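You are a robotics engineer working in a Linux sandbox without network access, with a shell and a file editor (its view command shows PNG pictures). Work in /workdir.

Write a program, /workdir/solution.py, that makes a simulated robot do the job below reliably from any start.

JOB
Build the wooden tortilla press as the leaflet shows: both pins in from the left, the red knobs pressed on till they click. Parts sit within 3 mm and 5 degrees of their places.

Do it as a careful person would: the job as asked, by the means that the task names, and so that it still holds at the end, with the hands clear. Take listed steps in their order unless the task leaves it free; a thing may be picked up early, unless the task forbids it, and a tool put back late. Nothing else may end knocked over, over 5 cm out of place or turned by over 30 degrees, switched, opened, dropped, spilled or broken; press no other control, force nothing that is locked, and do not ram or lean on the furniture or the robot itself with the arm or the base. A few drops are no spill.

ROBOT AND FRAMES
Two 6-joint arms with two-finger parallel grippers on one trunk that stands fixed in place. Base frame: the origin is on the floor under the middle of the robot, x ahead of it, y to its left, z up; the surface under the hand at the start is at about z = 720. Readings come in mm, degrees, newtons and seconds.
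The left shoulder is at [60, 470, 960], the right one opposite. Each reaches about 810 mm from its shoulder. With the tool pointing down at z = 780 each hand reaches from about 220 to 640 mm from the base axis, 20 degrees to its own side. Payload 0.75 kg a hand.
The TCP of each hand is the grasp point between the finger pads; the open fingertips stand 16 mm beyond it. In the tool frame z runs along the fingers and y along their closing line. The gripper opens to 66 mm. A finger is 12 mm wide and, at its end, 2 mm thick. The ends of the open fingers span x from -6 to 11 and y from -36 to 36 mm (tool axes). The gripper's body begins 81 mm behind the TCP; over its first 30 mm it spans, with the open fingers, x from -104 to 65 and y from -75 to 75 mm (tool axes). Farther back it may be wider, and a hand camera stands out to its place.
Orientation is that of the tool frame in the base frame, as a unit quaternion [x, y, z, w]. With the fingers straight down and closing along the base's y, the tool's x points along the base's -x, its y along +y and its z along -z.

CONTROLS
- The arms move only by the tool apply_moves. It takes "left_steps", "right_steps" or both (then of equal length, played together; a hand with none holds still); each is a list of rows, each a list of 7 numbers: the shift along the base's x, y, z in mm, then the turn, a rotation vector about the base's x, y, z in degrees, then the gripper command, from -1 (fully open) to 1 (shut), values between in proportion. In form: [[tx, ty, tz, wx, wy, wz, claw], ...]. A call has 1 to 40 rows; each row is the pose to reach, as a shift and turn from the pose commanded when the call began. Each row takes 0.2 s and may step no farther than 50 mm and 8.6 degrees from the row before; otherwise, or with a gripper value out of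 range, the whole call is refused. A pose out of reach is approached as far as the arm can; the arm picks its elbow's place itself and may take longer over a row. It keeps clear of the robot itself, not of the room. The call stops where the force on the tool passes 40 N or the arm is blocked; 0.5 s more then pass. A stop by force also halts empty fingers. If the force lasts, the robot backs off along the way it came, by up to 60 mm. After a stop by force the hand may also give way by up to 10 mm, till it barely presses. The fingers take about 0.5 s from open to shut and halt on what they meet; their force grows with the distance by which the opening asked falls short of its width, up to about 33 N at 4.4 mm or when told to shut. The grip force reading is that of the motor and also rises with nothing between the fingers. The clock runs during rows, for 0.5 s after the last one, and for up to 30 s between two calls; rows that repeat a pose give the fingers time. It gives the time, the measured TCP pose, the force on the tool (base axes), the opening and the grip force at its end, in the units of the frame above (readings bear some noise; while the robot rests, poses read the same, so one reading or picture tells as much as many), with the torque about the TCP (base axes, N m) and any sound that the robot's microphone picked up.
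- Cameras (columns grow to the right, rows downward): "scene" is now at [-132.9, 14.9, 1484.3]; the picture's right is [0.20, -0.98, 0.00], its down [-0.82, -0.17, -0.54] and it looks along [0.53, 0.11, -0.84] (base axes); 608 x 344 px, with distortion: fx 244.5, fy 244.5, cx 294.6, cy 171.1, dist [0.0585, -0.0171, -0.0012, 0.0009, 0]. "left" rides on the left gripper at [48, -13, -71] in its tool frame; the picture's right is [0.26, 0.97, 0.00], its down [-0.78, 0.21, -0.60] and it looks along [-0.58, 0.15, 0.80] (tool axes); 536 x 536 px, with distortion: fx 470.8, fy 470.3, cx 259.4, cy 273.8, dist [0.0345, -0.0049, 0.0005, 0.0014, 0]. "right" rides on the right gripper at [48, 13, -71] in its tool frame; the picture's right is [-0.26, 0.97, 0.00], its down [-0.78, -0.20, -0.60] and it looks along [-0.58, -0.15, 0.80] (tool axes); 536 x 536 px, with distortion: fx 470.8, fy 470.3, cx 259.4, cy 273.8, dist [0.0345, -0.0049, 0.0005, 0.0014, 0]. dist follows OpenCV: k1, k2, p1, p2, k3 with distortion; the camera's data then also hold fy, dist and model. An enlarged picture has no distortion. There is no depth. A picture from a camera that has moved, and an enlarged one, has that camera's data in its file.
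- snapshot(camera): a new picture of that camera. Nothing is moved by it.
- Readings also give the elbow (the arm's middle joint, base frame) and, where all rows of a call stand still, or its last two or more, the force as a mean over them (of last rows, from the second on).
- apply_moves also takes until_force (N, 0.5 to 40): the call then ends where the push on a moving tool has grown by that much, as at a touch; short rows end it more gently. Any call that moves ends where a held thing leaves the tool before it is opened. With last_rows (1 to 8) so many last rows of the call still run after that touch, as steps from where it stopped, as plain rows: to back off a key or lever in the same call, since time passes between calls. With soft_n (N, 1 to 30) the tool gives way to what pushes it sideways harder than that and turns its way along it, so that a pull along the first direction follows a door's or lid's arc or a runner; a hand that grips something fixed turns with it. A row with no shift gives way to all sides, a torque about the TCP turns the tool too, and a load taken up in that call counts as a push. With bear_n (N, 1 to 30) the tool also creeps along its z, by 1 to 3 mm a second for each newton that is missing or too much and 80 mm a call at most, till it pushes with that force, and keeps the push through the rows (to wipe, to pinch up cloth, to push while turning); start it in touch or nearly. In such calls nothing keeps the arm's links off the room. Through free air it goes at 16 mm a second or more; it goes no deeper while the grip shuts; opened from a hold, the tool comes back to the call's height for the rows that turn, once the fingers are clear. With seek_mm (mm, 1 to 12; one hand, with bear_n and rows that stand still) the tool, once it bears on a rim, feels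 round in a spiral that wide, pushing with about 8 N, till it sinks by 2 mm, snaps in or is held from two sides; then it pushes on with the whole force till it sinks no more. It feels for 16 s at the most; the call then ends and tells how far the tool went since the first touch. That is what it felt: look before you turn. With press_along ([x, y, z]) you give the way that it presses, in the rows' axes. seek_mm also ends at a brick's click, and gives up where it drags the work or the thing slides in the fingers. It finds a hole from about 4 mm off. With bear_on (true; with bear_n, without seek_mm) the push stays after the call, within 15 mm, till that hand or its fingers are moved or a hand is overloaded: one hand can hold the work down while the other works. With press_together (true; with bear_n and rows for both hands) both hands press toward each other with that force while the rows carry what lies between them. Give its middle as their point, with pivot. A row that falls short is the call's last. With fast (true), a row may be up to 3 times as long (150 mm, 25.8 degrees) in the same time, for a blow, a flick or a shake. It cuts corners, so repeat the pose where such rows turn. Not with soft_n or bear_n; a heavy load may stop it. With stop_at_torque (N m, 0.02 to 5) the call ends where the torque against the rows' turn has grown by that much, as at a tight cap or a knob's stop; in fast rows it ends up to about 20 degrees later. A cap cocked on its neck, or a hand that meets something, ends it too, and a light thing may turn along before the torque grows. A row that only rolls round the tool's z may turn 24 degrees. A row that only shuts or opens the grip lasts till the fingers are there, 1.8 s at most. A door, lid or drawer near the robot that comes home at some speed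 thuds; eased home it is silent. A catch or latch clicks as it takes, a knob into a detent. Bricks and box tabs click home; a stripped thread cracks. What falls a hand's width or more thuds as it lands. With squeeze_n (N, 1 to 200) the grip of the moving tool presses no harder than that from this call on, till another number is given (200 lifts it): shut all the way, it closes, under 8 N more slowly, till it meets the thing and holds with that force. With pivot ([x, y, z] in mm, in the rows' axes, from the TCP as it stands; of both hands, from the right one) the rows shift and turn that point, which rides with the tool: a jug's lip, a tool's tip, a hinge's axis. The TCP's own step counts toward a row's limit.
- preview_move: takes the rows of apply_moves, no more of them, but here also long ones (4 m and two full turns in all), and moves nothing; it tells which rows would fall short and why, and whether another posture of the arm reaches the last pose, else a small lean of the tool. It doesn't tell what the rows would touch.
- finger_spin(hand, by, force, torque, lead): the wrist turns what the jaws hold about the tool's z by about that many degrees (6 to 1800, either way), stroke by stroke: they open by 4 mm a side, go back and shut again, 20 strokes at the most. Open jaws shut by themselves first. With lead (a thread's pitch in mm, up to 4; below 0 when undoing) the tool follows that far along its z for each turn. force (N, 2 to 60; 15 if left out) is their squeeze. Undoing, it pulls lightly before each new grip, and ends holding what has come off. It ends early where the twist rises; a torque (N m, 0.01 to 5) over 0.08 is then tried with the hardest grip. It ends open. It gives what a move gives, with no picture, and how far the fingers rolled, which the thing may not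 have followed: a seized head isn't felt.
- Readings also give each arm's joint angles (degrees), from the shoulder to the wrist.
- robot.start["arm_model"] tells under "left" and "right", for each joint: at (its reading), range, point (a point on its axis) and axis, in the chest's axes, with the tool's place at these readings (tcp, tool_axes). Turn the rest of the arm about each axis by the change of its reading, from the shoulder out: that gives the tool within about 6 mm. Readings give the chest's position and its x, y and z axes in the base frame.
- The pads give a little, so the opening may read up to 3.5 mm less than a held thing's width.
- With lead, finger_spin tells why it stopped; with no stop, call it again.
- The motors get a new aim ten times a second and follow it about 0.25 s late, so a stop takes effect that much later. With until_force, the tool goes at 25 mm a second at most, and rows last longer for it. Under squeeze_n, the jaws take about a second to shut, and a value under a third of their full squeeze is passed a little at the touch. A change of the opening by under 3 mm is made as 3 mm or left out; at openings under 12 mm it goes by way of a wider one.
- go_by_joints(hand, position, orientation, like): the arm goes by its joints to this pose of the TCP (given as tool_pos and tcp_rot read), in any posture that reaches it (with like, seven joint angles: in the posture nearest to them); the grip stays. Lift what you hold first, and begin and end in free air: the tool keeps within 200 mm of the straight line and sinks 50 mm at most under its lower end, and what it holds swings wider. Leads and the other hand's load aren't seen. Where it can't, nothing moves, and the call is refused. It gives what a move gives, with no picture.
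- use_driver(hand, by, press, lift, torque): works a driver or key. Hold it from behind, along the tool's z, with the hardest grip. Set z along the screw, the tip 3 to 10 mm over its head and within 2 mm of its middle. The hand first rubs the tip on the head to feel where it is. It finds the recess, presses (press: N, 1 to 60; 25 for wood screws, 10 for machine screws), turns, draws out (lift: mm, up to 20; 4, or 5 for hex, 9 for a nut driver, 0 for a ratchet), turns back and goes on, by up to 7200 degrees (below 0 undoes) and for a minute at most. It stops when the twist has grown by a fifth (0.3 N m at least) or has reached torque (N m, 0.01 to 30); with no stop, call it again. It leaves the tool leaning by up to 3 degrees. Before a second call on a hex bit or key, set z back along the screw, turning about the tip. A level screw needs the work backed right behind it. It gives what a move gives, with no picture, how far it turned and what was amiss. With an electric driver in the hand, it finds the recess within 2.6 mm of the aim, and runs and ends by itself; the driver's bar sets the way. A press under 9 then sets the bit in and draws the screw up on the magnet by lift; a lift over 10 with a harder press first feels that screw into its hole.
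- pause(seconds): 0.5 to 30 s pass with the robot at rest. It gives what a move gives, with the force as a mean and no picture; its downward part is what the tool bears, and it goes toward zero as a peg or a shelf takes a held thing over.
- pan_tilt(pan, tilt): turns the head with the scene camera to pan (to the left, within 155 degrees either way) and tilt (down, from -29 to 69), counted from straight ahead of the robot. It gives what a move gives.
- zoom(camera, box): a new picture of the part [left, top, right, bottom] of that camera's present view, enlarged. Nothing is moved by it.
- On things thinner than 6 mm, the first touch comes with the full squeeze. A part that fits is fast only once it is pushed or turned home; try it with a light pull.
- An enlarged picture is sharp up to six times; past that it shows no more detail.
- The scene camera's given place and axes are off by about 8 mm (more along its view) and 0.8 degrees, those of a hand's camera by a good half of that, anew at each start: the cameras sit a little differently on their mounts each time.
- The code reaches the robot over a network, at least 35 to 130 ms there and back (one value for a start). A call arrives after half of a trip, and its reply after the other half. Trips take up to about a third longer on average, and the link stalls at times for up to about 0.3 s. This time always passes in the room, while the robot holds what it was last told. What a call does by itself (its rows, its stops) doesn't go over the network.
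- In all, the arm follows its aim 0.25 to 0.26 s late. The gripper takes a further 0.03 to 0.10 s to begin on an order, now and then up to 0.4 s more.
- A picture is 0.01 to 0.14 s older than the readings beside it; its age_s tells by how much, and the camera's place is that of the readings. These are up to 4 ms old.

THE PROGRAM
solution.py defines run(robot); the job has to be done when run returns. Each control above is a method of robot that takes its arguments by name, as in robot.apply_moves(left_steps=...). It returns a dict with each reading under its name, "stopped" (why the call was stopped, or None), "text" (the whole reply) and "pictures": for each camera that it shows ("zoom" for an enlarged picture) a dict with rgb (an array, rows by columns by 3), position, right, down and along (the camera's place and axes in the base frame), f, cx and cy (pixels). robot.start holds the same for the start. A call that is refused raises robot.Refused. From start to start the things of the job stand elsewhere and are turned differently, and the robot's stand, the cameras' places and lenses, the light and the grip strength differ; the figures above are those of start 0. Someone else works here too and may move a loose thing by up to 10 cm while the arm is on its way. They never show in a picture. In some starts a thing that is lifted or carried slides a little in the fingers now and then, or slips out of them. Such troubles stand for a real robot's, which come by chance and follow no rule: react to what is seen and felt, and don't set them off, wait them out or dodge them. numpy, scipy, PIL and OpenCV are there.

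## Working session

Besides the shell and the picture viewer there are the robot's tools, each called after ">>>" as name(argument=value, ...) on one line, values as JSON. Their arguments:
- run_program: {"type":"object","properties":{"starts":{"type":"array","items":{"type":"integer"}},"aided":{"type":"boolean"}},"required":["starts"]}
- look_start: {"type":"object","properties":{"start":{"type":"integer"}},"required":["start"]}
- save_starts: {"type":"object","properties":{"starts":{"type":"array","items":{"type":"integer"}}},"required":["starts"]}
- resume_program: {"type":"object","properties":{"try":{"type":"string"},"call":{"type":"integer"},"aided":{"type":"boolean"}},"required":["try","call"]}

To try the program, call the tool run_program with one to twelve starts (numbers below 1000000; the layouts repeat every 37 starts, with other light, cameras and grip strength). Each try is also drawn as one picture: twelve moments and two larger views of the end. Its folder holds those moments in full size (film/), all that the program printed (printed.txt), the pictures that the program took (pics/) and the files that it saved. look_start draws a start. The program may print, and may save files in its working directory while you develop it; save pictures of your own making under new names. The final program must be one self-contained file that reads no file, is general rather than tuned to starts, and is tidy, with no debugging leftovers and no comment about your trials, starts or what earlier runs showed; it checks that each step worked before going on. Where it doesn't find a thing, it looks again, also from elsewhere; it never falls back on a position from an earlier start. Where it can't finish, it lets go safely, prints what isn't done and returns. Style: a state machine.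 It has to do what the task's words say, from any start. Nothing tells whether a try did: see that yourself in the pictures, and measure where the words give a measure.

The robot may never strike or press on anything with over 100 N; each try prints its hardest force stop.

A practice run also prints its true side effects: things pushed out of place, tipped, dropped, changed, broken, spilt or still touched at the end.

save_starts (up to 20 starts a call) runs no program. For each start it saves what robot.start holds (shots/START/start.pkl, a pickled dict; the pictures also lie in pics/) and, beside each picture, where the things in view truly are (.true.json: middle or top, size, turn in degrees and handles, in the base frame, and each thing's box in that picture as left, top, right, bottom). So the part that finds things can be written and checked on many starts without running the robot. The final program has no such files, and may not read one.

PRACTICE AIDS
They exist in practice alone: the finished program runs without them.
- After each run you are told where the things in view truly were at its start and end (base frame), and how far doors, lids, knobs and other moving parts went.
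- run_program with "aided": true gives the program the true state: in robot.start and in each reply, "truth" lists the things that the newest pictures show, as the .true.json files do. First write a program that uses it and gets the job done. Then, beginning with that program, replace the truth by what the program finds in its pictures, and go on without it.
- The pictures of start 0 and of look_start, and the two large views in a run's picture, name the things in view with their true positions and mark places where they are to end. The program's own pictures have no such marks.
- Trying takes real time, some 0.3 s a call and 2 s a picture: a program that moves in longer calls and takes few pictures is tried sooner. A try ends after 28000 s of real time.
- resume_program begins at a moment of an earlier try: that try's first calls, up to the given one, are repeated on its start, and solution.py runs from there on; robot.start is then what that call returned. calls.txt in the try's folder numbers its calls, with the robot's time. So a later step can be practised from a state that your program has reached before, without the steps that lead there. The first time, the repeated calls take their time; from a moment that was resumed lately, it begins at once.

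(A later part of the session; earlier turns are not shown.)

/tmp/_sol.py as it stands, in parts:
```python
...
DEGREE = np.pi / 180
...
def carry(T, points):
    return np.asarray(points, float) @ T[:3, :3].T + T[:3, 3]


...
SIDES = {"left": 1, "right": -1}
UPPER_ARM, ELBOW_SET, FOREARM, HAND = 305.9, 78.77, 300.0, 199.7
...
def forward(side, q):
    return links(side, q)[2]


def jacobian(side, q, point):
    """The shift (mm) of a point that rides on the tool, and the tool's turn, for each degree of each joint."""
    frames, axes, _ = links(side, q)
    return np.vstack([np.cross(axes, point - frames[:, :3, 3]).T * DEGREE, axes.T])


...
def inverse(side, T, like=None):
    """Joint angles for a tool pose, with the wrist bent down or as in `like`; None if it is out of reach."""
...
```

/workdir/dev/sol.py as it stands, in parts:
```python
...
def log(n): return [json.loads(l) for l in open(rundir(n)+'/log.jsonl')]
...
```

```bash
cd /workdir; cat src/e_robot.py
```

```text
# ------------------------------------------------------------------------------------------------ clearance

class Cluster:
    """Several posed shapes as one set of points and solids, for measuring clearances."""

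    def __init__(self, pieces):
        solids = [(normals @ T[:3, :3].T, bounds, T[:3, 3]) for kind, T in pieces for normals, bounds, *_ in SHAPES[kind].solids]
        self.points = np.vstack([carry(T, SHAPES[kind].skin) for kind, T in pieces]).astype(np.float32)
        most = max(len(bounds) for _, bounds, _ in solids)
        planes = np.array([np.resize(np.c_[normals, -bounds - normals @ at], (most, 4)) for normals, bounds, at in solids], np.float32)
        self.normals, self.offsets = planes[..., :3].transpose(1, 0, 2), planes[..., 3].T[..., None]
        self.low, self.high = self.points.min(axis=0) - 30, self.points.max(axis=0) + 30

    def distance(self, points):
        points = points[np.all((points > self.low) & (points < self.high), axis=1)].astype(np.float32)
        if not len(points):
            return 30.0
        middle, size = points.mean(axis=0), length(np.ptp(points, axis=0))
        near = (self.normals @ middle + self.offsets[..., 0]).max(axis=0) < size + 30
        if not near.any():
            return 30.0
        return min(30.0, float((self.normals[:, near] @ points.T + self.offsets[:, near]).max(axis=0).min()))

    def clearance(self, other, T):
        """The gap, up to 30 mm, to another cluster that stands at the pose T."""
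        return min(self.distance(carry(T, other.points)), other.distance(carry(inv(T), self.points)))


# ------------------------------------------------------------------------------------------------ the robot

class Trouble(Exception):
    """A step has gone wrong in a way that a fresh look and another attempt may mend."""


WANDER = spread(0.8, 0.3)
PARK = {name: shifted(pointing(0, 0), (330, 470 * side, 990)) for name, side in SIDES.items()}


def reported_pose(reply, name):
    T = pose(reply[name + "_tool_pos"])
    T[:3, :3] = Rotation.from_quat(reply[name + "_tcp_rot"]).as_matrix()
    return T


def jaw_poses(gap):
    return [pose(gap / 2 * Y), np.diag([1.0, -1, 1, 1]) @ pose(gap / 2 * Y)]


class Arm:
    """One arm: where it truly is, and the commands that bring its soft, sticky joints to given angles."""

    def __init__(self, name, belief, start):
        self.name, self.side, self.belief = name, SIDES[name], belief
        self.linkage = belief.add(Linkage(self.side), Linkage.SPREAD)
        self.tool = belief.add(Body(name, self.linkage), WANDER)
        mount = inv(reported_pose(start, name)) @ picture_pose(start["pictures"][name])
        self.camera = belief.add(Body(None, self.tool, mount), spread(3.5, 0.35))
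        self.fingers = [belief.add(Body("finger", self.tool)) for _ in range(2)]
        self.knuckles = [belief.add(Body("knuckle", finger)) for finger in self.fingers]
        self.forearm = belief.add(Body("forearm", self.tool))
        self.linkage.q = np.delete(start[name + "_joint angles"], 2)
        self.aim, self.opening, self.held = reported_pose(start, name), WIDE_OPEN, None
        # For each joint: by how much the command must lead it to move it down or up, and the covariance of the two.
        self.lead = np.array([[-0.17, 0.15], [-2.1, -0.2], [-0.65, 0.2], [-0.2, 0.15], [-0.35, 0.15], [-0.15, 0.15]])
        self.lead_doubt = np.zeros((6, 2, 2))
        self.command, self.sense = self.q, np.zeros(6, int)
        self.unsettle(1.0)
        self.read(start)

    @property
    def q(self):
        return self.linkage.q

    @property
    def pose(self):
        return self.tool.pose

    def read(self, reply):
        """Takes in new readings. The part of the error that the joints do not explain changes as the hand travels."""
        angles, reported = np.delete(reply[self.name + "_joint angles"], 2), reported_pose(reply, self.name)
        rounded, weights = forward(self.side, angles), np.array([0.6, 0.6, 0.6, 0.7, 0.7, 0.7])
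        miss = np.r_[reported[:3, 3] - rounded[:3, 3], turn_of(reported @ inv(rounded))] * weights
        J = jacobian(self.side, angles, reported[:3, 3]) * weights[:, None]
        before, self.linkage.q = self.pose, angles + np.linalg.solve(J.T @ J + np.eye(6), J.T @ miss)
        distance, angle = apart(before, self.pose)
        if distance + angle > 0.5:
            self.belief.fade(self.tool, np.exp(-(distance + 3 * angle + 4) / 500), WANDER)
            self.unsettle((distance + 3 * angle) / 400)
        self.gap, self.force = reply[self.name + "_finger_gap"], np.array(reply[self.name + "_contact_force"])
        for finger, T in zip(self.fingers, jaw_poses(self.gap)):
            finger.local = T
        frames, _, tool = links(self.side, self.q)
        self.forearm.local = inv(tool) @ frames[3]

    def pose_at(self, q):
        return self.linkage.solve(q)[0] @ self.tool.local

    def joints_for(self, T, like=None, rounds=3):
        """The readings at which the tool truly has the pose T, or None."""
        error = inv(forward(self.side, self.q)) @ self.pose
        for turn in range(rounds):
            q = inverse(self.side, T @ inv(error), like)
            if q is None:
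                return None
            if turn < rounds - 1:
                error = inv(forward(self.side, q)) @ self.pose_at(q)
        return q if np.all((q > JOINT_LOW + 2) & (q < JOINT_HIGH - 2)) else None

    def strain(self, T):
        """How awkward a tool pose is: near full stretch, near a straight wrist or near a joint's limit."""
        q = self.joints_for(T, rounds=2) if T[2, 2] < 0 and wrist_reach(self.side, T) < 615 else None
        if q is None or q[2] < 31 or q[4] < 14:
            return np.inf
        margins = np.minimum(q - JOINT_LOW, JOINT_HIGH - q)
        if margins.min() < 7:
            return np.inf
        return np.sum(np.clip([(66 - q[2]) / 15, (40 - q[4]) / 15, *(25 - margins) / 12], 0, None) ** 2) + (q[3] / 120) ** 2 + (q[5] / 150) ** 2

    def hand(self, gap, load=()):
        """The gripper in the tool's axes, with its load as pairs of kind and pose."""
        return Cluster([(self.name, np.eye(4)), *((kind, T) for kind in ("finger", "knuckle") for T in jaw_poses(gap)), *load])

    def line(self, *poses, step=12.0):
        """Joint angles, one set a row, along straight lines through the poses."""
        path, here = [self.q], self.pose
        for T in poses:
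            distance, angle = apart(here, T)
            count = int(max(distance / step, angle * 4 / step)) + 1
            for k in range(1, count + 1):
                path.append(self.joints_for(blend(here, T, k / count), path[-1]))
                if path[-1] is None:
                    raise Trouble(f"the {self.name} arm cannot reach along its line")
            here = T
        return path[1:]

    def swing(self, start, goal, step=32.0):
        """Joint angles, one set a row, of an even swing that starts and ends gently."""
        probes = [forward(self.side, start + share * (goal - start)) for share in np.linspace(0, 1, 7)]
        pace = max(max(distance / step, angle * 5 / step) for distance, angle in map(apart, probes, probes[1:]))
        count = int(7.5 * pace) + 1
        shares = np.arange(1, count + 1) / count
        return [start + (share - np.sin(2 * np.pi * share) / (9 * np.pi)) * (goal - start) for share in shares]

    def correction(self, T, nose, slack):
        """A short path that brings `nose`, a point in the tool's axes, to its place at the pose T.

        The wrist's joints move in jerks, so they stay where they are unless they are off by more than `slack`.
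        """
        goal = self.joints_for(T, self.q)
        if goal is None:
            raise Trouble(f"a pose is out of the {self.name} arm's reach")
        goal[3:] = np.where(np.abs(goal - self.q)[3:] > slack, goal[3:], self.q[3:])
        for _ in range(2):
            point = carry(self.pose_at(goal), nose)
            J = jacobian(self.side, goal, point)[:3, :3]
            goal[:3] += np.linalg.solve(J, carry(T, nose) - point)
        goal[:3] = np.where(np.abs(goal - self.q)[:3] * length(J.T) > 0.3, goal[:3], self.q[:3])
        count = int(apart(self.pose, self.pose_at(goal))[0] / 4) + 1
        return [self.q + (goal - self.q) * (k + 1) / count for k in range(count)]

    def commands(self, path):
        """The commanded poses for a path. A joint that moves is led by its friction, after its slack is taken up."""
        commands, last, self.sense = [], self.q, np.zeros(6, int)
        middle, half = self.lead.mean(axis=1), (self.lead[:, 1] - self.lead[:, 0]) / 2
        for q in path:
            self.sense = np.where(np.abs(q - last) > 0.005, np.sign(q - last), self.sense).astype(int)
            if not commands:
                commands.append(last + middle + 0.8 * self.sense * half)
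            commands.append(q + middle + self.sense * half)
            last = q
        self.command = commands[-1]
        return [forward(self.side, np.clip(q, JOINT_LOW, JOINT_HIGH)) for q in commands]

    def unsettle(self, share):
        """The joints' leads change with the posture and the load."""
        self.lead_doubt += np.array([0.06, 0.6, 0.4, 0.08, 0.15, 0.05])[:, None, None] ** 2 * min(share, 1) * [[1, 0.5], [0.5, 1]]

    def learn(self):
        """After a move in free air, each joint that moved has stopped where its lead just fails to move it on."""
        for joint in np.flatnonzero(self.sense):
            way, doubt = int(self.sense[joint] > 0), self.lead_doubt[joint]
            gain = doubt[way] / (doubt[way, way] + (0.08, 0.12, 0.14, 0.25, 0.25, 0.25)[joint] ** 2)
            self.lead[joint] += gain * np.clip(self.command[joint] - self.q[joint] - self.lead[joint, way], -1.5, 1.5)
            self.lead[joint].sort()
            doubt -= np.outer(gain, doubt[way])
        self.unsettle(0.01)

    def rows(self, poses):
        claw = float(np.clip(1 - 2 * self.opening / WIDE_OPEN, -1, 1))
        rows = [[*map(float, T[:3, 3] - self.aim[:3, 3]), *map(float, turn_of(T @ inv(self.aim))), claw] for T in poses]
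        self.aim = poses[-1]
        return rows


class Rig:
    """The robot with its belief about the room: moving, looking, and keeping the two in step."""

    def __init__(self, robot):
        self.robot, self.belief = robot, Belief()
        self.room = Body()
        self.eye = self.belief.add(Body(None, self.room), spread(8, 0.6))
        self.arms = [Arm(name, self.belief, robot.start) for name in SIDES]
        self.left, self.right = self.arms
        self.lenses = {name: {key: picture[key] for key in ("f", "cx", "cy", "dist")} | {"size": picture["rgb"].shape[1::-1]}
                       for name, picture in robot.start["pictures"].items()}
        self.heard = ""

    def call(self, name, **arguments):
        reply = getattr(self.robot, name)(**arguments)
        if "left_tool_pos" in reply:
            for arm in self.arms:
                arm.read(reply)
        self.heard += reply["text"]
        return reply

    def anchor(self, arm):
        """Makes the commanded pose a known one: the present reading."""
        arm.aim, arm.sense = forward(arm.side, arm.q), np.zeros(6, int)
        self.call("go_by_joints", hand=arm.name, position=arm.aim[:3, 3].tolist(), like=np.insert(arm.q, 2, 0).tolist(),
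                  orientation=Rotation.from_matrix(arm.aim[:3, :3]).as_quat().tolist())

    def send(self, plans, **options):
        """Plays commanded poses, a list for each arm, in rows that keep to the limits. False if the call was stopped."""
        count = max(map(len, plans.values()))
        rows, last = {arm: [] for arm in plans}, {arm: arm.aim for arm in plans}
        for k in range(count):
            goal = {arm: poses[min(k, len(poses) - 1)] for arm, poses in plans.items()}
            parts = 1 + int(max(max(distance / 48, angle / 8.3) for distance, angle in (apart(last[arm], goal[arm]) for arm in plans)))
            for arm in plans:
                rows[arm] += [blend(last[arm], goal[arm], (part + 1) / parts) for part in range(parts)]
            last = goal
        for first in range(0, max(map(len, rows.values())), 40):
            reply = self.call("apply_moves", **{arm.name + "_steps": arm.rows(rows[arm][first:first + 40]) for arm in plans}, **options)
            if reply["stopped"]:
                for arm in plans:
                    self.anchor(arm)
                return False
        return True

    def move(self, paths, free=True):
        """Moves arms along their paths of joint angles; `free` says that they touch nothing at the end."""
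        done = self.send({arm: (poses := arm.commands(path)) + poses[-1:] for arm, path in paths.items()})
        if done and free:
            for arm in paths:
                arm.learn()
        return done

    def grip(self, arm, opening):
        """Opens or shuts the jaws while the arm holds still."""
        arm.opening = opening
        self.move({arm: [arm.q] * 2})

    def follow(self, arm, *poses, step=12.0):
        """Moves the tool through free air along straight lines."""
        if not self.move({arm: arm.line(*poses, step=step)}):
            raise Trouble(f"the {arm.name} hand met something")

    def settle(self, arm, T, nose=FINGERTIP, tolerance=1.0, way=0 * Z):
        """Brings a point of the tool to its place at the pose T; errors along `way` count less."""
        if apart(arm.pose, T)[0] > 12:
            self.follow(arm, T)
        for turn in range(9):
            miss, slack = carry(T, nose) - carry(arm.pose, nose), (0.3 + 0.3 * tolerance) * (1 + turn / 3)
            path = arm.correction(T, nose, slack)
            if length(miss - 0.7 * (miss @ way) * way) < tolerance * (1 + turn / 8) and np.all(path[-1][3:] == arm.q[3:]):
                break
            if not self.move({arm: path}):
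                raise Trouble(f"the {arm.name} hand met something")

    def clutter(self, arm, without=(), more=()):
        return Cluster([*((body.kind, body.pose) for body in self.belief.solids(without) if not body.rides_on(arm.tool)), *more])

    def route(self, arm, goal):
        """A path to the joint angles `goal` that stays clear of everything, over higher ground if need be."""
        hand = arm.hand(max(arm.gap, arm.opening), [(arm.held.kind, arm.held.local)] if arm.held else [])
        clutter, ends, best = self.clutter(arm), (arm.q, goal), (-np.inf, None)
        poses = [arm.pose_at(q) for q in ends]
        room = [clutter.clearance(hand, T) for T in poses]
        for lifts in ((0, 0), (40, 0), (0, 40), (40, 40), (90, 40), (40, 90), (90, 90), (160, 160), (240, 240)):
            stops = [ends[0], *(self.raised(arm, q, T, lift) for q, T, lift in zip(ends, poses, lifts) if lift), ends[1]]
            path = [q for a, b in zip(stops, stops[1:]) for q in arm.swing(a, b)]
            spare = np.inf
            for a, b in zip([arm.q] + path, path):
                for T in (arm.pose_at((a + b) / 2), arm.pose_at(b)):
                    need = min(25, *(gap + 0.15 * apart(T, end)[0] - 1 for gap, end in zip(room, poses)))
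                    spare = min(spare, clutter.clearance(hand, T) - need)
                if spare < min(best[0], 0):
                    break
            if spare >= 0:
                return path
            best = max(best, (spare, path), key=lambda option: option[0])
        if best[0] < -15:
            raise Trouble(f"the {arm.name} hand has no clear way")
        return best[1]

    @staticmethod
    def raised(arm, q, T, lift):
        """The joint angles for a pose higher up, drawn toward the shoulder as far as the reach demands."""
        inward = unit((shoulder(arm.side) - T[:3, 3]) * (1, 1, 0))
        for back in range(0, 200, 10):
            above = shifted(T, lift * Z + back * inward)
            if wrist_reach(arm.side, above) < 590 and (joints := arm.joints_for(above, q, 2)) is not None:
                return joints
        return q

    def travel(self, arm, T):
        """Takes the tool to a pose by a clear route."""
        goal = arm.joints_for(T)
        if goal is None:
            raise Trouble(f"a pose is out of the {arm.name} arm's reach")
        if not self.move({arm: self.route(arm, goal)}):
            raise Trouble(f"the {arm.name} hand met something on its way")

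    def park(self, arm):
        if apart(arm.pose, PARK[arm.name])[0] > 40:
            self.travel(arm, PARK[arm.name])

    def turn_head(self, pan, tilt):
        self.call("pan_tilt", pan=pan, tilt=tilt)
        picture = self.call("zoom", camera="scene", box=[0, 0, *self.lenses["scene"]["size"]])["pictures"]["zoom"]
        self.belief.put(self.eye, self.room, picture_pose(picture), spread(8, 0.6))

    def shoot(self, arm=None, at=None, width=np.inf):
        """A view of an arm's camera, or of the head's, enlarged till it is about `width` mm high round a point."""
        name, camera = (arm.name, arm.camera) if arm else ("scene", self.eye)
        lens = self.lenses[name]
        size = np.array(lens["size"], float)
        box, middle = size, size / 2
        if at is not None:
            local = carry(inv(camera.pose), at)
            box = size * np.clip(width * lens["f"] / local[2] / size[1], 1 / 6, 1)
            slope = local[:2] / local[2]
            middle = slope * (1 + lens["dist"][0] * slope @ slope) * lens["f"] + (lens["cx"], lens["cy"])
            middle = np.clip(middle, box / 2, size - box / 2)
        reply = self.call("zoom", camera=name, box=np.r_[middle - box / 2, middle + box / 2].round(1).tolist())
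        view = View(reply["pictures"]["zoom"], camera)
        view.pose = camera.pose
        return view

    def look(self, views, bodies):
        """Updates the belief with the views, and gives the share of its edges that each body showed.

        Bodies that are not where they should be are left out of the update; those out of sight are not listed.
        """
        saved, shares = self.belief.save(), {}
        bodies = [body for body in bodies if body.known]
        for _ in range(3):
            found = self.belief.fit(views, bodies) if bodies else {}
            for body in bodies:
                counts = np.array([result for (_, other), result in found.items() if other is body]).reshape(-1, 2)
                if counts[:, 0].sum() >= 15:
                    shares[body] = float(np.average(counts[:, 1], weights=counts[:, 0]))
            missing = [body for body in bodies if shares.get(body, 1) < 0.25]
            if not missing:
                break
            bodies = [body for body in bodies if body not in missing]
            self.belief.restore(saved)
        return shares

    def fit_camera_mount(self, arm, view):
        """Finds how the camera sits on the hand, from the open fingers in its view."""
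        search, shifts = Search(self.belief, [view], self.belief.bodies, 1.5), grid((-13.5,) * 3, (13.5,) * 3, 1.5)
        merit = sum(search.rate("finger", finger.pose, shifts)[0] for finger in arm.fingers) - (length(shifts) / 40) ** 2
        saved = self.belief.save()
        arm.camera.local = shifted(arm.camera.local, -shifts[merit.argmax()] @ arm.pose[:3, :3])
        found = self.belief.fit([view], arm.fingers, rough=False)
        if len(found) == 2 and min(share for _, share in found.values()) > 0.5:
            return True
        self.belief.restore(saved)
        return False

    def vantage(self, arm, at, sight, distance, keep_off=()):
        """A free and easy tool pose from which the camera has a point in the clear part of its view, about along `sight`.

        `keep_off` lists further pairs of kind and pose to stay clear of.
        """
        axis, options = unit(np.array([0, -0.15, 1])), []
        for heading, lean, roll in itertools.product(range(0, 360, 30), (10, 25, 40), range(0, 360, 30)):
            rotation = pointing(heading, lean, roll)
            camera = rotation @ arm.camera.local
            miss = np.arccos(np.clip(camera[:3, :3] @ axis @ unit(np.array(sight, float)), -1, 1)) / DEGREE
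            if miss < 40:
                T = shifted(rotation, at - carry(camera, axis * distance))
                options.append((arm.strain(T) + (miss / 12) ** 2 + apart(T, arm.pose)[1] / 90, T))
        hand, clutter = arm.hand(max(arm.gap, arm.opening)), self.clutter(arm, more=keep_off)
        for cost, T in sorted(options, key=lambda option: option[0]):
            if cost < np.inf and clutter.clearance(hand, T) > 29:
                return T
        return None
```

```bash
cd /workdir; cat src/d_search.py src/f_bench.py src/z_dev.py; cat dev/build.sh dev/sol.py dev/ed.py dev/x1.py mont.py
```

```text
# ------------------------------------------------------------------------------------------------ searching for a thing

def grid(low, high, step):
    lines = [np.linspace(a, b, int(round((b - a) / step)) + 1) for a, b in zip(low, high)]
    return np.stack(np.meshgrid(*lines, indexing="ij"), axis=-1).reshape(-1, len(low))


PATCHES = {
    "block": {"brown": grid((-12, -7, 4), (12, 7, 40), 12)},
    "post": {"brown": grid((-12, -11, 4), (12, 11, 76), 18)},
    "bar": {"maroon": grid((-47, -11, 0), (47, 11, 0), 11)},
    "lid": {"pale": grid((-88, -76, 12), (58, 76, 12), 36)},
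    "lever": {"pale": grid((-108, -6, 0), (40, 6, 0), 12), "green": grid((56, -6, 0), (108, 6, 0), 12)},
    "base": {"pale": grid((-110, -75, -4), (110, 75, -4), 40), "red": grid((-120, -52, -13.6), (-120, 52, -13.6), 13)},
    "pin": {"black": grid((-5, 3, -5), (5, 11, 5), 5)},
    "knob": {"red": grid((-5, -15, -5), (5, -4, 5), 5)},
    "finger": {"black": grid((-1, 3, -20), (7, 3, 10), 5)}}


class Search:
    """Rates guesses at a body's pose by the edges and colours in some views; what others hide counts for nothing."""

    CELL = 4

    def __init__(self, belief, views, without, coarse):
        self.views, self.coarse = views, coarse
        self.depths = {view: self.depth_map(belief, view, without) for view in views}

    def depth_map(self, belief, view, without):
        columns, rows = (np.arange(self.CELL / 2, size + self.CELL, self.CELL) for size in view.size)
        pixels = np.stack(np.meshgrid(columns, rows), axis=-1)
        rays = unit(np.c_[(pixels.reshape(-1, 2) - view.centre) / view.focus, np.ones(len(rows) * len(columns))])
        depth = np.full(len(rays), np.inf)
        for body in belief.solids(without):
            if body.kind != "board":
                camera = inv(body.pose) @ view.pose
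                depth = np.minimum(depth, SHAPES[body.kind].cast(camera[:3, 3], rays @ camera[:3, :3].T))
        return cv2.erode(depth.reshape(len(rows), len(columns)).astype(np.float32), np.ones((2, 2)))

    def shows(self, view, points):
        pixels = view.project(points)
        column, row = np.moveaxis((pixels.clip(0, view.size - 1) / self.CELL).astype(int), -1, 0)
        return pixels, view.inside(pixels) & (length(points - view.pose[:3, 3]) < self.depths[view][row, column] + 8)

    def tinted(self, kind, points):
        """Which points could lie inside a thing of this kind, by their colour in the views that show them."""
        support, doubt = np.zeros(len(points)), np.zeros(len(points))
        for view in self.views:
            pixels, shown = self.shows(view, points)
            match = np.max([view.colours(pixels + aside, colour) for colour in PATCHES[kind] for aside in grid((-4, -4), (4, 4), 4)], axis=0)
            support, doubt = support + shown * match, doubt + shown * (1 - match)
        return (support > 0.5) & (doubt < 0.5 * support)

    def rate(self, kind, T, shifts):
        """For the pose T moved by each shift: the evidence for it, and how many views' worth of it is in sight."""
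        shape, merit, seen = SHAPES[kind], np.zeros(len(shifts)), np.zeros(len(shifts))
        cells = np.floor((shifts - shifts.min(axis=0)) / 60)
        for cell in np.unique(cells, axis=0):
            group = np.flatnonzero((cells == cell).all(axis=1))
            middle = shifts[group].mean(axis=0)
            here, aside = shifted(T, middle), (shifts[group] - middle)[:, None]
            for view in self.views:
                eye = carry(inv(here), view.pose[:3, 3])
                points, chosen = shape.contour(eye)
                chosen = np.flatnonzero(chosen)
                chosen = chosen[::max(1, len(chosen) // 90)]
                chosen = chosen[~shape.hides(eye, points[chosen])]
                points = carry(here, points[chosen])
                normals = view.normals(points, shape.tangents[chosen] @ here[:3, :3].T)
                pixels, shown = self.shows(view, points + aside)
                outline = view.outlines(pixels, normals, 1.5 / (self.coarse * view.scale(points.mean(axis=0))))
                merit[group] += np.mean(shown * (outline - 0.25), axis=1)
                seen[group] += shown.mean(axis=1)
                for colour, patch in PATCHES[kind].items():
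                    pixels, shown = self.shows(view, carry(here, patch) + aside)
                    merit[group] += np.mean(shown * (view.colours(pixels, colour) - 0.7), axis=1) / len(PATCHES[kind])
        return merit, seen


# ------------------------------------------------------------------------------------------------ the things on the table

def turns_about(axis, count):
    return [pose(turn=axis * 360 * k / count) for k in range(count)]


# The rotations that leave a part looking the same, and the directions in a part that can point up when it rests.
SYMMETRIES = {"block": turns_about(Z, 2), "post": turns_about(Z, 2), "lid": [pose()], "lever": turns_about(X, 2), "base": [pose()],
              "bar": [A @ B for A in turns_about(Z, 2) for B in turns_about(X, 2)], "pin": turns_about(Y, 24), "knob": turns_about(Y, 24)}
UPWARD = {"block": [Z, X, Y, -Z], "post": [Z, X, Y, -Z], "lid": [Z], "lever": [Z, Y], "bar": [Z, Y], "base": [Z],
          "pin": [unit(Z + Y / 14), -Y], "knob": [Z, Y, -Y]}


def resting_poses(kind, up, step):
    """A part at rest on z = 0 with its middle over the origin, in all headings that look different."""
    shape, axis = SHAPES[kind], np.cross(up, Z)
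    T = pose(turn=(unit(axis) if axis.any() else X) * np.arccos(up[2]) / DEGREE)
    T[:3, 3] = -np.r_[carry(T, shape.middle)[:2], carry(T, shape.skin)[:, 2].min()]
    period = 360 / sum(np.allclose(carry(S, up), up) for S in SYMMETRIES[kind])
    return [pose(turn=heading * Z) @ T for heading in np.linspace(0, period, int(np.ceil(period / step)), endpoint=False)]


def mismatch(kind, A, B):
    """The distance between the middles of a part at two poses, and the least angle between them."""
    middle = SHAPES[kind].middle
    angles = [np.arccos(np.clip((np.trace((inv(A) @ B @ S)[:3, :3]) - 1) / 2, -1, 1)) for S in SYMMETRIES[kind]]
    if kind in ("pin", "knob"):
        angles = [np.arccos(np.clip(A[:3, 1] @ B[:3, 1], -1, 1))]
    return length(carry(A, middle) - carry(B, middle)), min(angles) / DEGREE


class Bench:
    """The board, the base and the loose parts, and the search for them."""

    def __init__(self, rig):
        self.belief = belief = rig.belief
        self.room = rig.room
        self.board = belief.add(Body("board", rig.room, pose((560, 0, TABLE_Z + BOARD_THICKNESS))), spread((45, 45, 3), (0.2, 0.2, 2)))
        self.base = belief.add(Body("base", self.board, pose(BASE_THICKNESS * Z)), spread((0.8, 0.8, 0.1), (0.05, 0.05, 0.4)))
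        self.scenery = [belief.add(Body(kind, self.board)) for kind in ("leaflet", "shirt")]
        self.parts = [belief.add(Body(kind, self.board), spread(1, 1)) for kind, places in STOCK.items() for _ in places or [None]]
        for part in self.parts:
            part.known = False

    @property
    def things(self):
        return [body for body in (self.board, self.base, *self.parts) if body.known]

    def floors(self, spots):
        """The points over these spots on which a thing could rest."""
        origins, depth = np.c_[spots, np.full(len(spots), TABLE_Z + 200)], np.full(len(spots), 205.0)
        for body in self.things:
            if body.root is self.room:
                back = inv(body.pose)
                depth = np.minimum(depth, SHAPES[body.kind].cast(carry(back, origins), -back[:3, 2]))
        return origins - np.outer(depth, Z)

    def guesses(self, kind, search, centre, radius):
        """Poses in which a part could rest near a point, the most likely first."""
        step, found = 1.6 * search.coarse, []
        spots = self.floors(grid(centre[:2] - radius, centre[:2] + radius, step))
        inner = list(PATCHES[kind].values())[0].mean(axis=0)
        for up in UPWARD[kind]:
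            poses = resting_poses(kind, up, step / SHAPES[kind].size / DEGREE)
            for T in poses:
                if T is poses[0] or length(inner - SHAPES[kind].middle) > 12:
                    shifts = spots[search.tinted(kind, spots + carry(T, inner))]
                if len(shifts):
                    merit = search.rate(kind, T, shifts)[0]
                    found += [(merit[i], shifted(T, shifts[i])) for i in np.argsort(-merit)[:4]]
        return [T for merit, T in sorted(found, key=lambda guess: -guess[0]) if merit > 0.05]

    def overlaps(self, body, T):
        shape = SHAPES[body.kind]
        core = carry(T, (shape.skin + shape.middle) / 2)
        return any(SHAPES[other.kind].gap(carry(inv(other.pose), core)) < 0 for other in self.things if other not in (self.board, body))

    def choose(self, body, views, guesses, parent, least):
        """Tries guesses (pose, deviations, their frame) and keeps the best one whose merit for each view is at least `least`."""
        belief, judge = self.belief, Search(self.belief, views, [body], 1.2)
        saved, best = belief.save(), (0.0, None)
        for T, deviations, frame in guesses:
            belief.put(body, parent, T, deviations, frame)
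            counts = np.array(list(belief.fit(views, [body]).values())).reshape(-1, 2)
            merit, seen = (value[0] for value in judge.rate(body.kind, body.pose, np.zeros((1, 3))))
            merit += (counts[:, 0] @ counts[:, 1] / max(counts[:, 0].sum(), 1) - 0.6) * seen
            if merit > max(best[0], least * seen) and seen > 0.3 and not self.overlaps(body, body.pose):
                best = (merit, belief.save())
            belief.restore(saved)
        belief.restore(best[1] or saved)
        for view in views:
            view.pose = view.camera.pose
        return best[1] is not None

    def find_in_stock(self, part, views):
        places = [self.board.pose @ pose(place) for place in STOCK[part.kind]]
        guesses = [(T, spread((0.8, 0.8, 0.3), (0.6, 0.6, 1.5)), T) for T in places if not self.overlaps(part, T)]
        return bool(guesses) and self.choose(part, views, guesses, self.board, 0.6)

    def find(self, part, views, centre, radius):
        """Searches the views for a part that is not known at present, and tells whether it was found."""
        shape = SHAPES[part.kind]
        coarse, tilt, guesses = max(3.0, shape.size / 14), 4 if part.kind == "bar" else 1.5, []
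        for T in self.guesses(part.kind, Search(self.belief, views, (), coarse), centre, radius):
            new = all(distance > 3 * coarse or angle > 25 for distance, angle in (mismatch(part.kind, T, other) for other, _, _ in guesses))
            if new and not self.overlaps(part, T):
                guesses.append((T, spread((coarse, coarse, 0.6 * tilt), (tilt, tilt, 6)), pose(carry(T, shape.middle))))
            if len(guesses) == 7:
                break
        return self.choose(part, views, guesses, self.board, 0.45)

# ---- development harness (not part of the final program)
import json as _json, pickle as _pickle, sys as _sys, types as _types, time as _time, os as _os
np.set_printoptions(precision=1, suppress=True, linewidth=170)
_DEV = dict(n=0, looks=0, log=None, t=0.0, job=None, truth=None, cpu=_time.process_time())

def _say(*a):
    if _DEV.get('out') is None: _DEV['out'] = open('dev.txt', 'w')
    print('%4d %5.0f' % (_DEV['n'], _DEV['t']), *a, file=_DEV['out'], flush=True)

def _register():
    m = _types.ModuleType('sol'); m.__dict__.update(globals()); _sys.modules['sol'] = m
    for k, v in list(globals().items()):
        if isinstance(v, type) and v.__module__ in (globals().get('__name__'), 'builtins') and k[0].isupper(): v.__module__ = 'sol'

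Rig.__getstate__ = lambda s: {k: v for k, v in s.__dict__.items() if k != 'robot'}
View.__getstate__ = lambda s: {k: v for k, v in s.__dict__.items() if k not in ('maps', 'tone', 'rgb')} | {'png': cv2.imencode('.png', s.rgb)[1]}
def _setview(s, d):
    s.__dict__.update(d); s.rgb = cv2.imdecode(d['png'], 1); s.maps = {}
    s.tone = cv2.GaussianBlur(np.sqrt(s.rgb.astype(np.float32) / 255 + 0.02), (0, 0), 0.7)
View.__setstate__ = _setview
def _dump(name, what):
    _os.makedirs('st', exist_ok=True)
    with open('st/%s.pkl' % name, 'wb') as f: _pickle.dump(what, f)

_call = Rig.call
def _logged_call(s, name, **k):
    before = {a.name: a.q.tolist() for a in s.arms}
    r = _call(s, name, **k)
    _DEV['n'] += 1; _DEV['t'] = r.get('t', _DEV['t'])
    if r.get('truth'): _DEV['truth'] = r['truth']
    if _DEV['log'] is None: _DEV['log'] = open('log.jsonl', 'w')
    d = {a: b for a, b in r.items() if a not in ('pictures', 'text', 'arm_model', 'truth')}
    d.update(n=_DEV['n'], name=name, args=k if name != 'apply_moves' else {a: (len(b) if a.endswith('steps') else b) for a, b in k.items()}, before=before,
             arms={a.name: dict(q=a.q, cmd=getattr(a, 'command', None), sense=a.sense, lead=a.lead, aim=a.aim, true=a.pose, held=a.held.kind if a.held else None) for a in s.arms})
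    _DEV['log'].write(_json.dumps(d, default=lambda x: x.tolist()) + '\n'); _DEV['log'].flush()
    if r['stopped']: _say('STOP', r['stopped'][:150])
    for line in r['text'].split('\n'):
        if any(w in line.lower() for w in ('sound', 'heard', 'click', 'thud')): _say('SOUND', line[:150])
    return r
Rig.call = _logged_call

def _overlay(b, v, bodies):
    im = v.rgb.copy()
    for body, ch in b.visible(v, bodies).items():
        for u in b.samples(v, body, ch)[1]:
            cv2.circle(im, (int(round(u[0] * 16)), int(round(u[1] * 16))), 11, (0, 255, 255) if body.kind in ('finger', 'knob', 'bar', 'block', 'post') else (0, 0, 255), -1, cv2.LINE_AA, 4)
    return im

def _montage(name, ims):
    _os.makedirs('ov', exist_ok=True)
    h = max(i.shape[0] for i in ims)
    cv2.imwrite('ov/%s.jpg' % name, np.hstack([np.pad(i, ((0, h - i.shape[0]), (0, 0), (0, 0))) for i in ims])[:, :, ::-1], [cv2.IMWRITE_JPEG_QUALITY, 92])

_look = Rig.look
def _logged_look(s, views, bodies, *a, **k):
    _DEV['looks'] += 1; tag = '%04d_%03d' % (_DEV['n'], _DEV['looks'])
    _dump('look' + tag, (_DEV['job'], views, bodies, a, k, _DEV['truth']))
    before = {arm: arm.pose for arm in s.arms}; t = _time.process_time()
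    r = _look(s, views, bodies, *a, **k)
    _say('look', tag, ' '.join('%s %.2f' % (b.kind, x) for b, x in r.items()), '|', ' '.join('%s %.1f/%.1f' % (arm.name[0], *apart(T, arm.pose)) for arm, T in before.items()), 'cpu %.1f' % (_time.process_time() - t))
    _montage(tag, [_overlay(s.belief, v, [b for b in bodies if b.known]) for v in views])
    return r
Rig.look = _logged_look
#!/bin/bash
# build.sh extra.py : sections + harness + an experiment
cd /workdir; cat src/[a-y]_*.py src/z_dev.py "$@" > solution.py; python3 -m py_compile solution.py && wc -l solution.py
"loads the sections of the solution as one module"
import glob,sys,json,cv2,pickle,os,time
_src=''.join(open(f).read() for f in sorted(glob.glob('/workdir/src/[a-y]_*.py')))
if '\nclass Job' not in _src: _src+='\nclass Job: pass\n'
_dev=open('/workdir/src/z_dev.py').read();_src+=_dev[:_dev.index('_call = Rig.call')]+_dev[_dev.index('def _overlay'):_dev.index('def _montage')]
open('/tmp/_sol.py','w').write(_src)
exec(compile(_src,'/tmp/_sol.py','exec'),globals())
np.set_printoptions(precision=2,suppress=True,linewidth=170)
overlay=_overlay
def load_pic(f):
    j=json.load(open(f[:-4]+'.json'));im=cv2.imread(f)[:,:,::-1].copy()
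    if 'dist' in j: im=cv2.undistort(im,np.array([[j['f'],0,j['cx']],[0,j.get('fy',j['f']),j['cy']],[0,0,1]]),np.array(j['dist'],float),None,np.array([[j['f'],0,j['cx']],[0,j['f'],j['cy']],[0,0,1]]))
    j['rgb']=im;return j
def save(f,ims,cols=None):
    if not isinstance(ims,list): ims=[ims]
    cols=cols or len(ims);h=max(i.shape[0] for i in ims);w=max(i.shape[1] for i in ims)
    M=np.zeros((h*((len(ims)+cols-1)//cols),w*cols,3),np.uint8)
    for k,i in enumerate(ims): M[k//cols*h:k//cols*h+i.shape[0],k%cols*w:k%cols*w+i.shape[1]]=i
    cv2.imwrite(f,M[:,:,::-1])
def dots(im,uv,c=(0,0,255)):
    for u in uv: cv2.circle(im,(int(round(u[0]*16)),int(round(u[1]*16))),12,c,-1,cv2.LINE_AA,4)
def rundir(n): return glob.glob('/workdir/runs/%03d_*'%int(n))[0]
def state(n,tag): return pickle.load(open(sorted(glob.glob(rundir(n)+'/st/*%s.pkl'%tag))[0],'rb'))
def log(n): return [json.loads(l) for l in open(rundir(n)+'/log.jsonl')]
SHAPES['heap']=SHAPES['shirt']
def sub(f,a,b):
    f='/workdir/src/'+f;s=open(f).read(); assert s.count(a)==1,(f,a,s.count(a)); open(f,'w').write(s.replace(a,b))
def cut(f,a,b,new):
    f='/workdir/src/'+f;s=open(f).read(); assert s.count(a)==1,(f,a,s.count(a)); i=s.index(a); j=s.index(b,i) if b else len(s); open(f,'w').write(s[:i]+new+s[j:])

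class Job:
    def __init__(self, robot):
        self.rig = Rig(robot)
        self.bench = Bench(self.rig)

    def look(self, arms, at, width, fingers=False):
        rig = self.rig
        views = [rig.shoot(None, at, width)] + [rig.shoot(arm) for arm in arms]
        return views, rig.look(views, self.bench.things + [f for arm in arms for f in arm.fingers if fingers])

def run(robot):
    _register()
    job = _DEV['job'] = Job(robot); rig, bench = job.rig, job.bench
    for arm in rig.arms: rig.anchor(arm)
    rig.move({arm: arm.swing(arm.q, inverse(arm.side, PARK[arm.name])) for arm in rig.arms})
    rig.turn_head(0, 52)
    job.look([], bench.board.at, 650)
    O = lambda *p: carry(bench.board.pose, p)
    rig.travel({rig.left: rig.vantage(rig.left, O(-20, 150, 10), (.5, -.4, -1), 360), rig.right: rig.vantage(rig.right, O(-20, -170, 10), (.5, .4, -1), 360)})
    views = [rig.shoot(None, O(0, -230, 10), 330)]
    for arm in rig.arms:
        views.append(rig.shoot(arm)); _say('mount', rig.fit_camera_mount(arm, views[-1]), arm.camera.local[:3, 3])
    rig.look(views, bench.things + rig.left.fingers + rig.right.fingers)
    _dump('find0', (job, views, _DEV['truth']))
    for k, (at, sight) in enumerate(((O(0, 300, 20), (.45, -.35, -1)), (O(60, 400, 20), (.6, -.2, -1)))):
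        rig.travel({rig.left: rig.vantage(rig.left, at, sight, 380)})
        views, shares = job.look([rig.left], O(20, 340, 20), 350, True)
        _dump('find%d' % (k + 1), (job, views, _DEV['truth']))
    if robot.start['left_tool_pos'][0] == 392.4:
        rig.travel({rig.right: rig.vantage(rig.right, O(-40, -136, 10), (.3, .5, -.6), 170)}); rig.shoot(rig.right); rig.shoot(rig.right, O(-40, -136, 10), 80)
        rig.travel({rig.right: rig.vantage(rig.right, O(-40, -136, 10), (1, 0, -.5), 190)}); rig.shoot(rig.right, O(-40, -136, 10), 80)
        rig.travel({rig.right: PARK['right']})
        rng = np.random.default_rng(0)
        for arm, c in ((rig.left, (445, 40, 860)), (rig.right, (300, -60, 860))):
            if arm is rig.right: rig.travel({rig.left: PARK['left']})
            T = shifted(pointing(-20 * arm.side, 22), c); rig.travel({arm: T})
            for k in range(14):
                T2 = shifted(T, rng.normal(size=3) * (1.5 if k % 2 else 6)) @ pose(turn=rng.normal(size=3) * .7); T = T2; e = []
                for i in range(3):
                    rig.move({arm: arm.line(T)}); e.append('%.2f/%.2f' % apart(arm.pose, T))
                _say('servo', *e, arm.lead.round(2).tolist())
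import sys
from PIL import Image, ImageDraw
def mont(files,out,cols=2,scale=1.0,label=True):
    ims=[Image.open(f).convert('RGB') for f in files]
    ims=[i.resize((int(i.width*scale),int(i.height*scale)),Image.LANCZOS) for i in ims]
    w=max(i.width for i in ims);h=max(i.height for i in ims)
    rows=(len(ims)+cols-1)//cols
    M=Image.new('RGB',(w*cols,h*rows))
    for k,i in enumerate(ims):
        if label: ImageDraw.Draw(i).text((3,3),'/'.join(files[k].split('/')[-3:]),fill=(0,255,255))
        M.paste(i,((k%cols)*w,(k//cols)*h))
    M.save(out)
if __name__=='__main__':
    mont(sys.argv[4:],sys.argv[1],int(sys.argv[2]),float(sys.argv[3]))
```

View /workdir/start0/pics/000_scene.png

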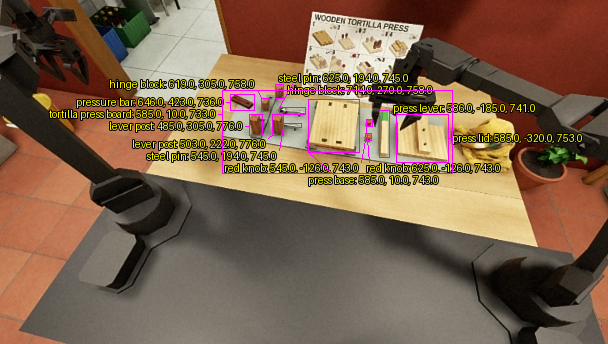

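```bash
cd /workdir/dev; cat > k1.py <<'E'
from sol import *
for n in (10,):
  L=log(n)
  for name,side in SIDES.items():
    D=[];Tq=[]
    for r in L:
        if r['name']!='apply_moves': continue
        a=r['arms'][name]; q=np.array(a['q']); aim=np.array(a['aim']); c=inverse(side,aim,q)
        T=forward(side,q); J=jacobian(side,q,T[:3,3])
        tau=J[:3].T@np.array(r[name+'_contact_force'])/DEGREE/1000+J[3:].T@np.array(r[name+'_moment'])
        D.append(c-q);Tq.append(tau)
    D=np.array(D);Tq=np.array(Tq)
    for j in range(6):
        p=np.polyfit(D[:,j],Tq[:,j],1); print(name,j,p,'res',np.std(Tq[:,j]-np.polyval(p,D[:,j])).round(3),'range',D[:,j].min().round(2),D[:,j].max().round(2))
E
python3 k1.py; tail -3 ../runs/010_start1/calls.txt | cut -c1-300; ls ../runs/010_start1; grep -h "text" -m1 ../runs/00[2-7]*/printed.txt | head -3; wc -l ../runs/00*/calls.txt
```

```text
left 0 [-1.    0.01] res 0.627 range -0.25 0.24
left 1 [-0.43 -0.02] res 1.056 range -3.07 0.06
left 2 [-7.37 -2.9 ] res 2.062 range -1.1 0.49
left 3 [0.07 0.02] res 0.197 range -0.63 0.41
left 4 [ 1.44 -0.65] res 2.071 range -0.8 0.63
left 5 [-0.02  0.01] res 0.037 range -0.57 0.74
right 0 [-1.92 -0.14] res 0.479 range -0.35 0.36
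right 1 [-1.09 -0.8 ] res 1.028 range -2.64 -0.0
right 2 [-7.73 -2.12] res 1.315 range -0.97 0.33
right 3 [0.17 0.02] res 0.22 range -0.65 0.69
right 4 [-0.42 -0.37] res 1.633 range -0.59 0.34
right 5 [0.03 0.01] res 0.042 range -0.82 0.76
107 143.2 s apply_moves
108 144.4 s apply_moves
109 145.5 s apply_moves
calls.txt
dev.txt
film
film.png
log.jsonl
ov
pics
printed.txt
solution.py
st
head pan, tilt: [-4.5, 52.4] dict_keys(['stopped', 'text', 't', 'left_tool_pos', 'left_tcp_rot', 'left_contact_force', 'left_mean force', 'left_moment', 'left_finger_gap', 'left_grip_force', 'left_joint angles', 'left_elbow', 'right_tool_pos', 'right_tcp_rot', 'right_contact_force', 'right_mean force', 'right_moment', 'right_finger_gap', 'right_grip_force', 'right_joint angles', 'right_elbow', "left joints allow a turn about the tool's z of", 'chest position', 'chest axes', 'head pan, tilt', 'truth', 'pictures']) dict_keys([])
   8 ../runs/003_start1/calls.txt
   9 ../runs/004_start1/calls.txt
  55 ../runs/005_start1/calls.txt
  59 ../runs/006_start12/calls.txt
  54 ../runs/007_start2/calls.txt
  52 ../runs/008_start1/calls.txt
  14 ../runs/009_start1/calls.txt
 251 total
```

```bash
cd /workdir/dev; cat > k1.py <<'E'
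from sol import *
for n in (10,):
  L=log(n)
  for name,side in SIDES.items():
    D=[];Tf=[];Tm=[]
    for r in L:
        if r['name']!='apply_moves': continue
        a=r['arms'][name]; q=np.array(a['q']); aim=np.array(a['aim']); c=inverse(side,aim,q)
        T=forward(side,q); J=jacobian(side,q,T[:3,3])
        D.append(c-q);Tf.append(J[:3].T@np.array(r[name+'_contact_force'])/DEGREE/1000);Tm.append(J[3:].T@np.array(r[name+'_moment']))
        if name=='left' and r['n']>60 and r['n']%3==0: print(r['n'],(c-q),r[name+'_contact_force'],r[name+'_moment'],aim[:3,3]-T[:3,3])
    D=np.array(D);Tf=np.array(Tf);Tm=np.array(Tm)
    for j in range(6):
      for s in (0,1,-1):
        t=Tf[:,j]+s*Tm[:,j]
        p=np.polyfit(D[:,j],t,1); print(name,j,s,p,'res',np.std(t-np.polyval(p,D[:,j])).round(3),end=' | ')
      print()
E
python3 k1.py
```

```text
63 [ 0.02 -2.86  0.06 -0.63 -0.07  0.66] [14.4, -20.2, -2.5] [0.28, 0.28, 0.15] [ 3.2  -1.88 29.05]
66 [-0.16 -1.22 -0.14  0.3   0.4  -0.1 ] [13.6, 0.1, 1.6] [0.1, -0.4, 0.01] [-1.6  -0.25  6.3 ]
69 [-0.2  -1.16 -0.28  0.41  0.26 -0.16] [9.3, -0.3, -0.1] [0.13, -0.25, 0.04] [-0.4  -0.45  6.8 ]
72 [-0.2  -1.08 -0.34  0.41  0.23 -0.16] [7.5, -0.6, -1.2] [0.1, -0.2, -0.02] [ 0.   -0.45  6.7 ]
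75 [-0.12 -1.04 -0.35  0.29  0.21 -0.16] [6.8, 0.0, -1.4] [0.11, -0.11, 0.02] [ 0.2  -0.45  6.6 ]
78 [-0.11 -0.99 -0.36  0.29  0.16 -0.16] [6.4, -0.1, -1.4] [0.06, -0.1, 0.04] [ 0.4  -0.45  6.4 ]
81 [-0.09 -0.94 -0.34  0.29  0.1  -0.13] [5.6, -0.5, -0.7] [0.02, -0.11, 0.01] [ 0.6  -0.55  6.1 ]
84 [-0.09 -0.84 -0.42  0.29  0.18 -0.14] [4.6, -0.6, -2.0] [0.04, -0.08, 0.01] [ 0.7  -0.55  6.  ]
87 [-0.09 -0.81 -0.4   0.29  0.14 -0.13] [5.0, -0.2, -1.1] [0.04, -0.03, 0.01] [ 0.8  -0.55  5.8 ]
90 [-0.09 -0.8  -0.39  0.29  0.12 -0.13] [3.7, 0.2, -0.4] [0.05, -0.02, 0.03] [ 0.8  -0.55  5.7 ]
93 [-0.09 -0.7  -0.44  0.3   0.19 -0.14] [4.7, -0.1, -1.7] [0.03, -0.03, 0.0] [ 0.9  -0.55  5.5 ]
96 [-0.09 -0.69 -0.43  0.3   0.17 -0.13] [3.5, 0.3, -0.7] [0.03, -0.04, 0.01] [ 0.9  -0.55  5.4 ]
99 [-0.09 -0.69 -0.4   0.3   0.13 -0.13] [2.2, -0.4, 0.1] [0.03, 0.0, 0.03] [ 0.9  -0.55  5.2 ]
102 [-0.07 -0.63 -0.46  0.3   0.14 -0.11] [3.7, -0.2, -0.8] [0.02, 0.03, 0.0] [ 1.2  -0.65  5.3 ]
105 [-0.07 -0.55 -0.52  0.3   0.23 -0.11] [3.1, -0.2, -1.1] [0.01, 0.0, 0.03] [ 1.2  -0.65  5.2 ]
108 [-0.07 -0.55 -0.5   0.3   0.21 -0.11] [3.4, -0.1, -0.5] [-0.02, -0.01, 0.0] [ 1.2  -0.65  5.1 ]
left 0 0 [-1.07  0.02] res 0.68 | left 0 1 [-1.    0.01] res 0.627 | left 0 -1 [-1.14  0.02] res 0.738 | 
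left 1 0 [-0.28  0.2 ] res 1.137 | left 1 1 [-0.43 -0.02] res 1.056 | left 1 -1 [-0.13  0.41] res 1.245 | 
left 2 0 [-7.72 -2.97] res 2.143 | left 2 1 [-7.37 -2.9 ] res 2.062 | left 2 -1 [-8.07 -3.05] res 2.242 | 
left 3 0 [0.18 0.03] res 0.186 | left 3 1 [0.07 0.02] res 0.197 | left 3 -1 [0.29 0.04] res 0.196 | 
left 4 0 [ 2.03 -0.63] res 2.18 | left 4 1 [ 1.44 -0.65] res 2.071 | left 4 -1 [ 2.62 -0.61] res 2.301 | 
left 5 0 [-0. -0.] res 0.0 | left 5 1 [-0.02  0.01] res 0.037 | left 5 -1 [ 0.02 -0.01] res 0.037 | 
right 0 0 [-1.9  -0.13] res 0.503 | right 0 1 [-1.92 -0.14] res 0.479 | right 0 -1 [-1.89 -0.12] res 0.536 | 
right 1 0 [-1.08 -0.78] res 1.114 | right 1 1 [-1.09 -0.8 ] res 1.028 | right 1 -1 [-1.06 -0.76] res 1.228 | 
right 2 0 [-7.8  -2.13] res 1.402 | right 2 1 [-7.73 -2.12] res 1.315 | right 2 -1 [-7.87 -2.15] res 1.511 | 
right 3 0 [0.32 0.03] res 0.223 | right 3 1 [0.17 0.02] res 0.22 | right 3 -1 [0.48 0.04] res 0.241 | 
right 4 0 [ 0.19 -0.35] res 1.67 | right 4 1 [-0.42 -0.37] res 1.633 | right 4 -1 [ 0.8  -0.32] res 1.727 | 
right 5 0 [0. 0.] res 0.0 | right 5 1 [0.03 0.01] res 0.042 | right 5 -1 [-0.03 -0.01] res 0.042 | 
```

```bash
cd /workdir/dev; cat > k1.py <<'E'
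from sol import *
for n in (10,):
  L=log(n)
  for name,side in SIDES.items():
    D=[];Tf=[];Tm=[]
    for r in L:
        if r['name']!='apply_moves': continue
        a=r['arms'][name]; q=np.array(a['q']); aim=np.array(a['aim']); c=inverse(side,aim,q)
        T=forward(side,q); J=jacobian(side,q,carry(T,-HAND*Z))
        D.append(c-q);Tf.append(J[:3].T@np.array(r[name+'_contact_force'])/DEGREE/1000);Tm.append(J[3:].T@np.array(r[name+'_moment']))
    D=np.array(D);Tf=np.array(Tf);Tm=np.array(Tm)
    for j in range(6):
      for s in (0,1,-1):
        t=Tf[:,j]+s*Tm[:,j]
        p=np.polyfit(D[:,j],t,1); print(name,j,s,p,'res',np.std(t-np.polyval(p,D[:,j])).round(3),end=' | ')
      print()
E
python3 k1.py; grep -n "contact_force\|force" ../runs/00[5-7]*/printed.txt | cut -c1-220 | head -30
```

```text
left 0 0 [-1.22 -0.02] res 0.222 | left 0 1 [-1.15 -0.02] res 0.204 | left 0 -1 [-1.29 -0.01] res 0.262 | 
left 1 0 [-1.92 -1.17] res 1.114 | left 1 1 [-2.07 -1.39] res 1.122 | left 1 -1 [-1.77 -0.96] res 1.142 | 
left 2 0 [-2.92 -0.87] res 0.713 | left 2 1 [-2.57 -0.79] res 0.661 | left 2 -1 [-3.28 -0.95] res 0.819 | 
left 3 0 [ 0. -0.] res 0.0 | left 3 1 [-0.11 -0.01] res 0.065 | left 3 -1 [0.11 0.01] res 0.065 | 
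left 4 0 [-0. -0.] res 0.0 | left 4 1 [-0.59 -0.02] res 0.191 | left 4 -1 [0.59 0.02] res 0.191 | 
left 5 0 [-0. -0.] res 0.0 | left 5 1 [-0.02  0.01] res 0.037 | left 5 -1 [ 0.02 -0.01] res 0.037 | 
right 0 0 [-1.63 -0.1 ] res 0.215 | right 0 1 [-1.64 -0.11] res 0.21 | right 0 -1 [-1.61 -0.08] res 0.245 | 
right 1 0 [-2.54 -2.08] res 0.63 | right 1 1 [-2.55 -2.1 ] res 0.577 | right 1 -1 [-2.52 -2.06] res 0.737 | 
right 2 0 [-3.47 -0.71] res 0.668 | right 2 1 [-3.4 -0.7] res 0.543 | right 2 -1 [-3.54 -0.73] res 0.825 | 
right 3 0 [-0.  0.] res 0.0 | right 3 1 [-0.16 -0.01] res 0.058 | right 3 -1 [0.16 0.01] res 0.058 | 
right 4 0 [-0. -0.] res 0.0 | right 4 1 [-0.61 -0.03] res 0.191 | right 4 -1 [0.61 0.03] res 0.191 | 
right 5 0 [0. 0.] res 0.0 | right 5 1 [0.03 0.01] res 0.042 | right 5 -1 [-0.03 -0.01] res 0.042 | 
```

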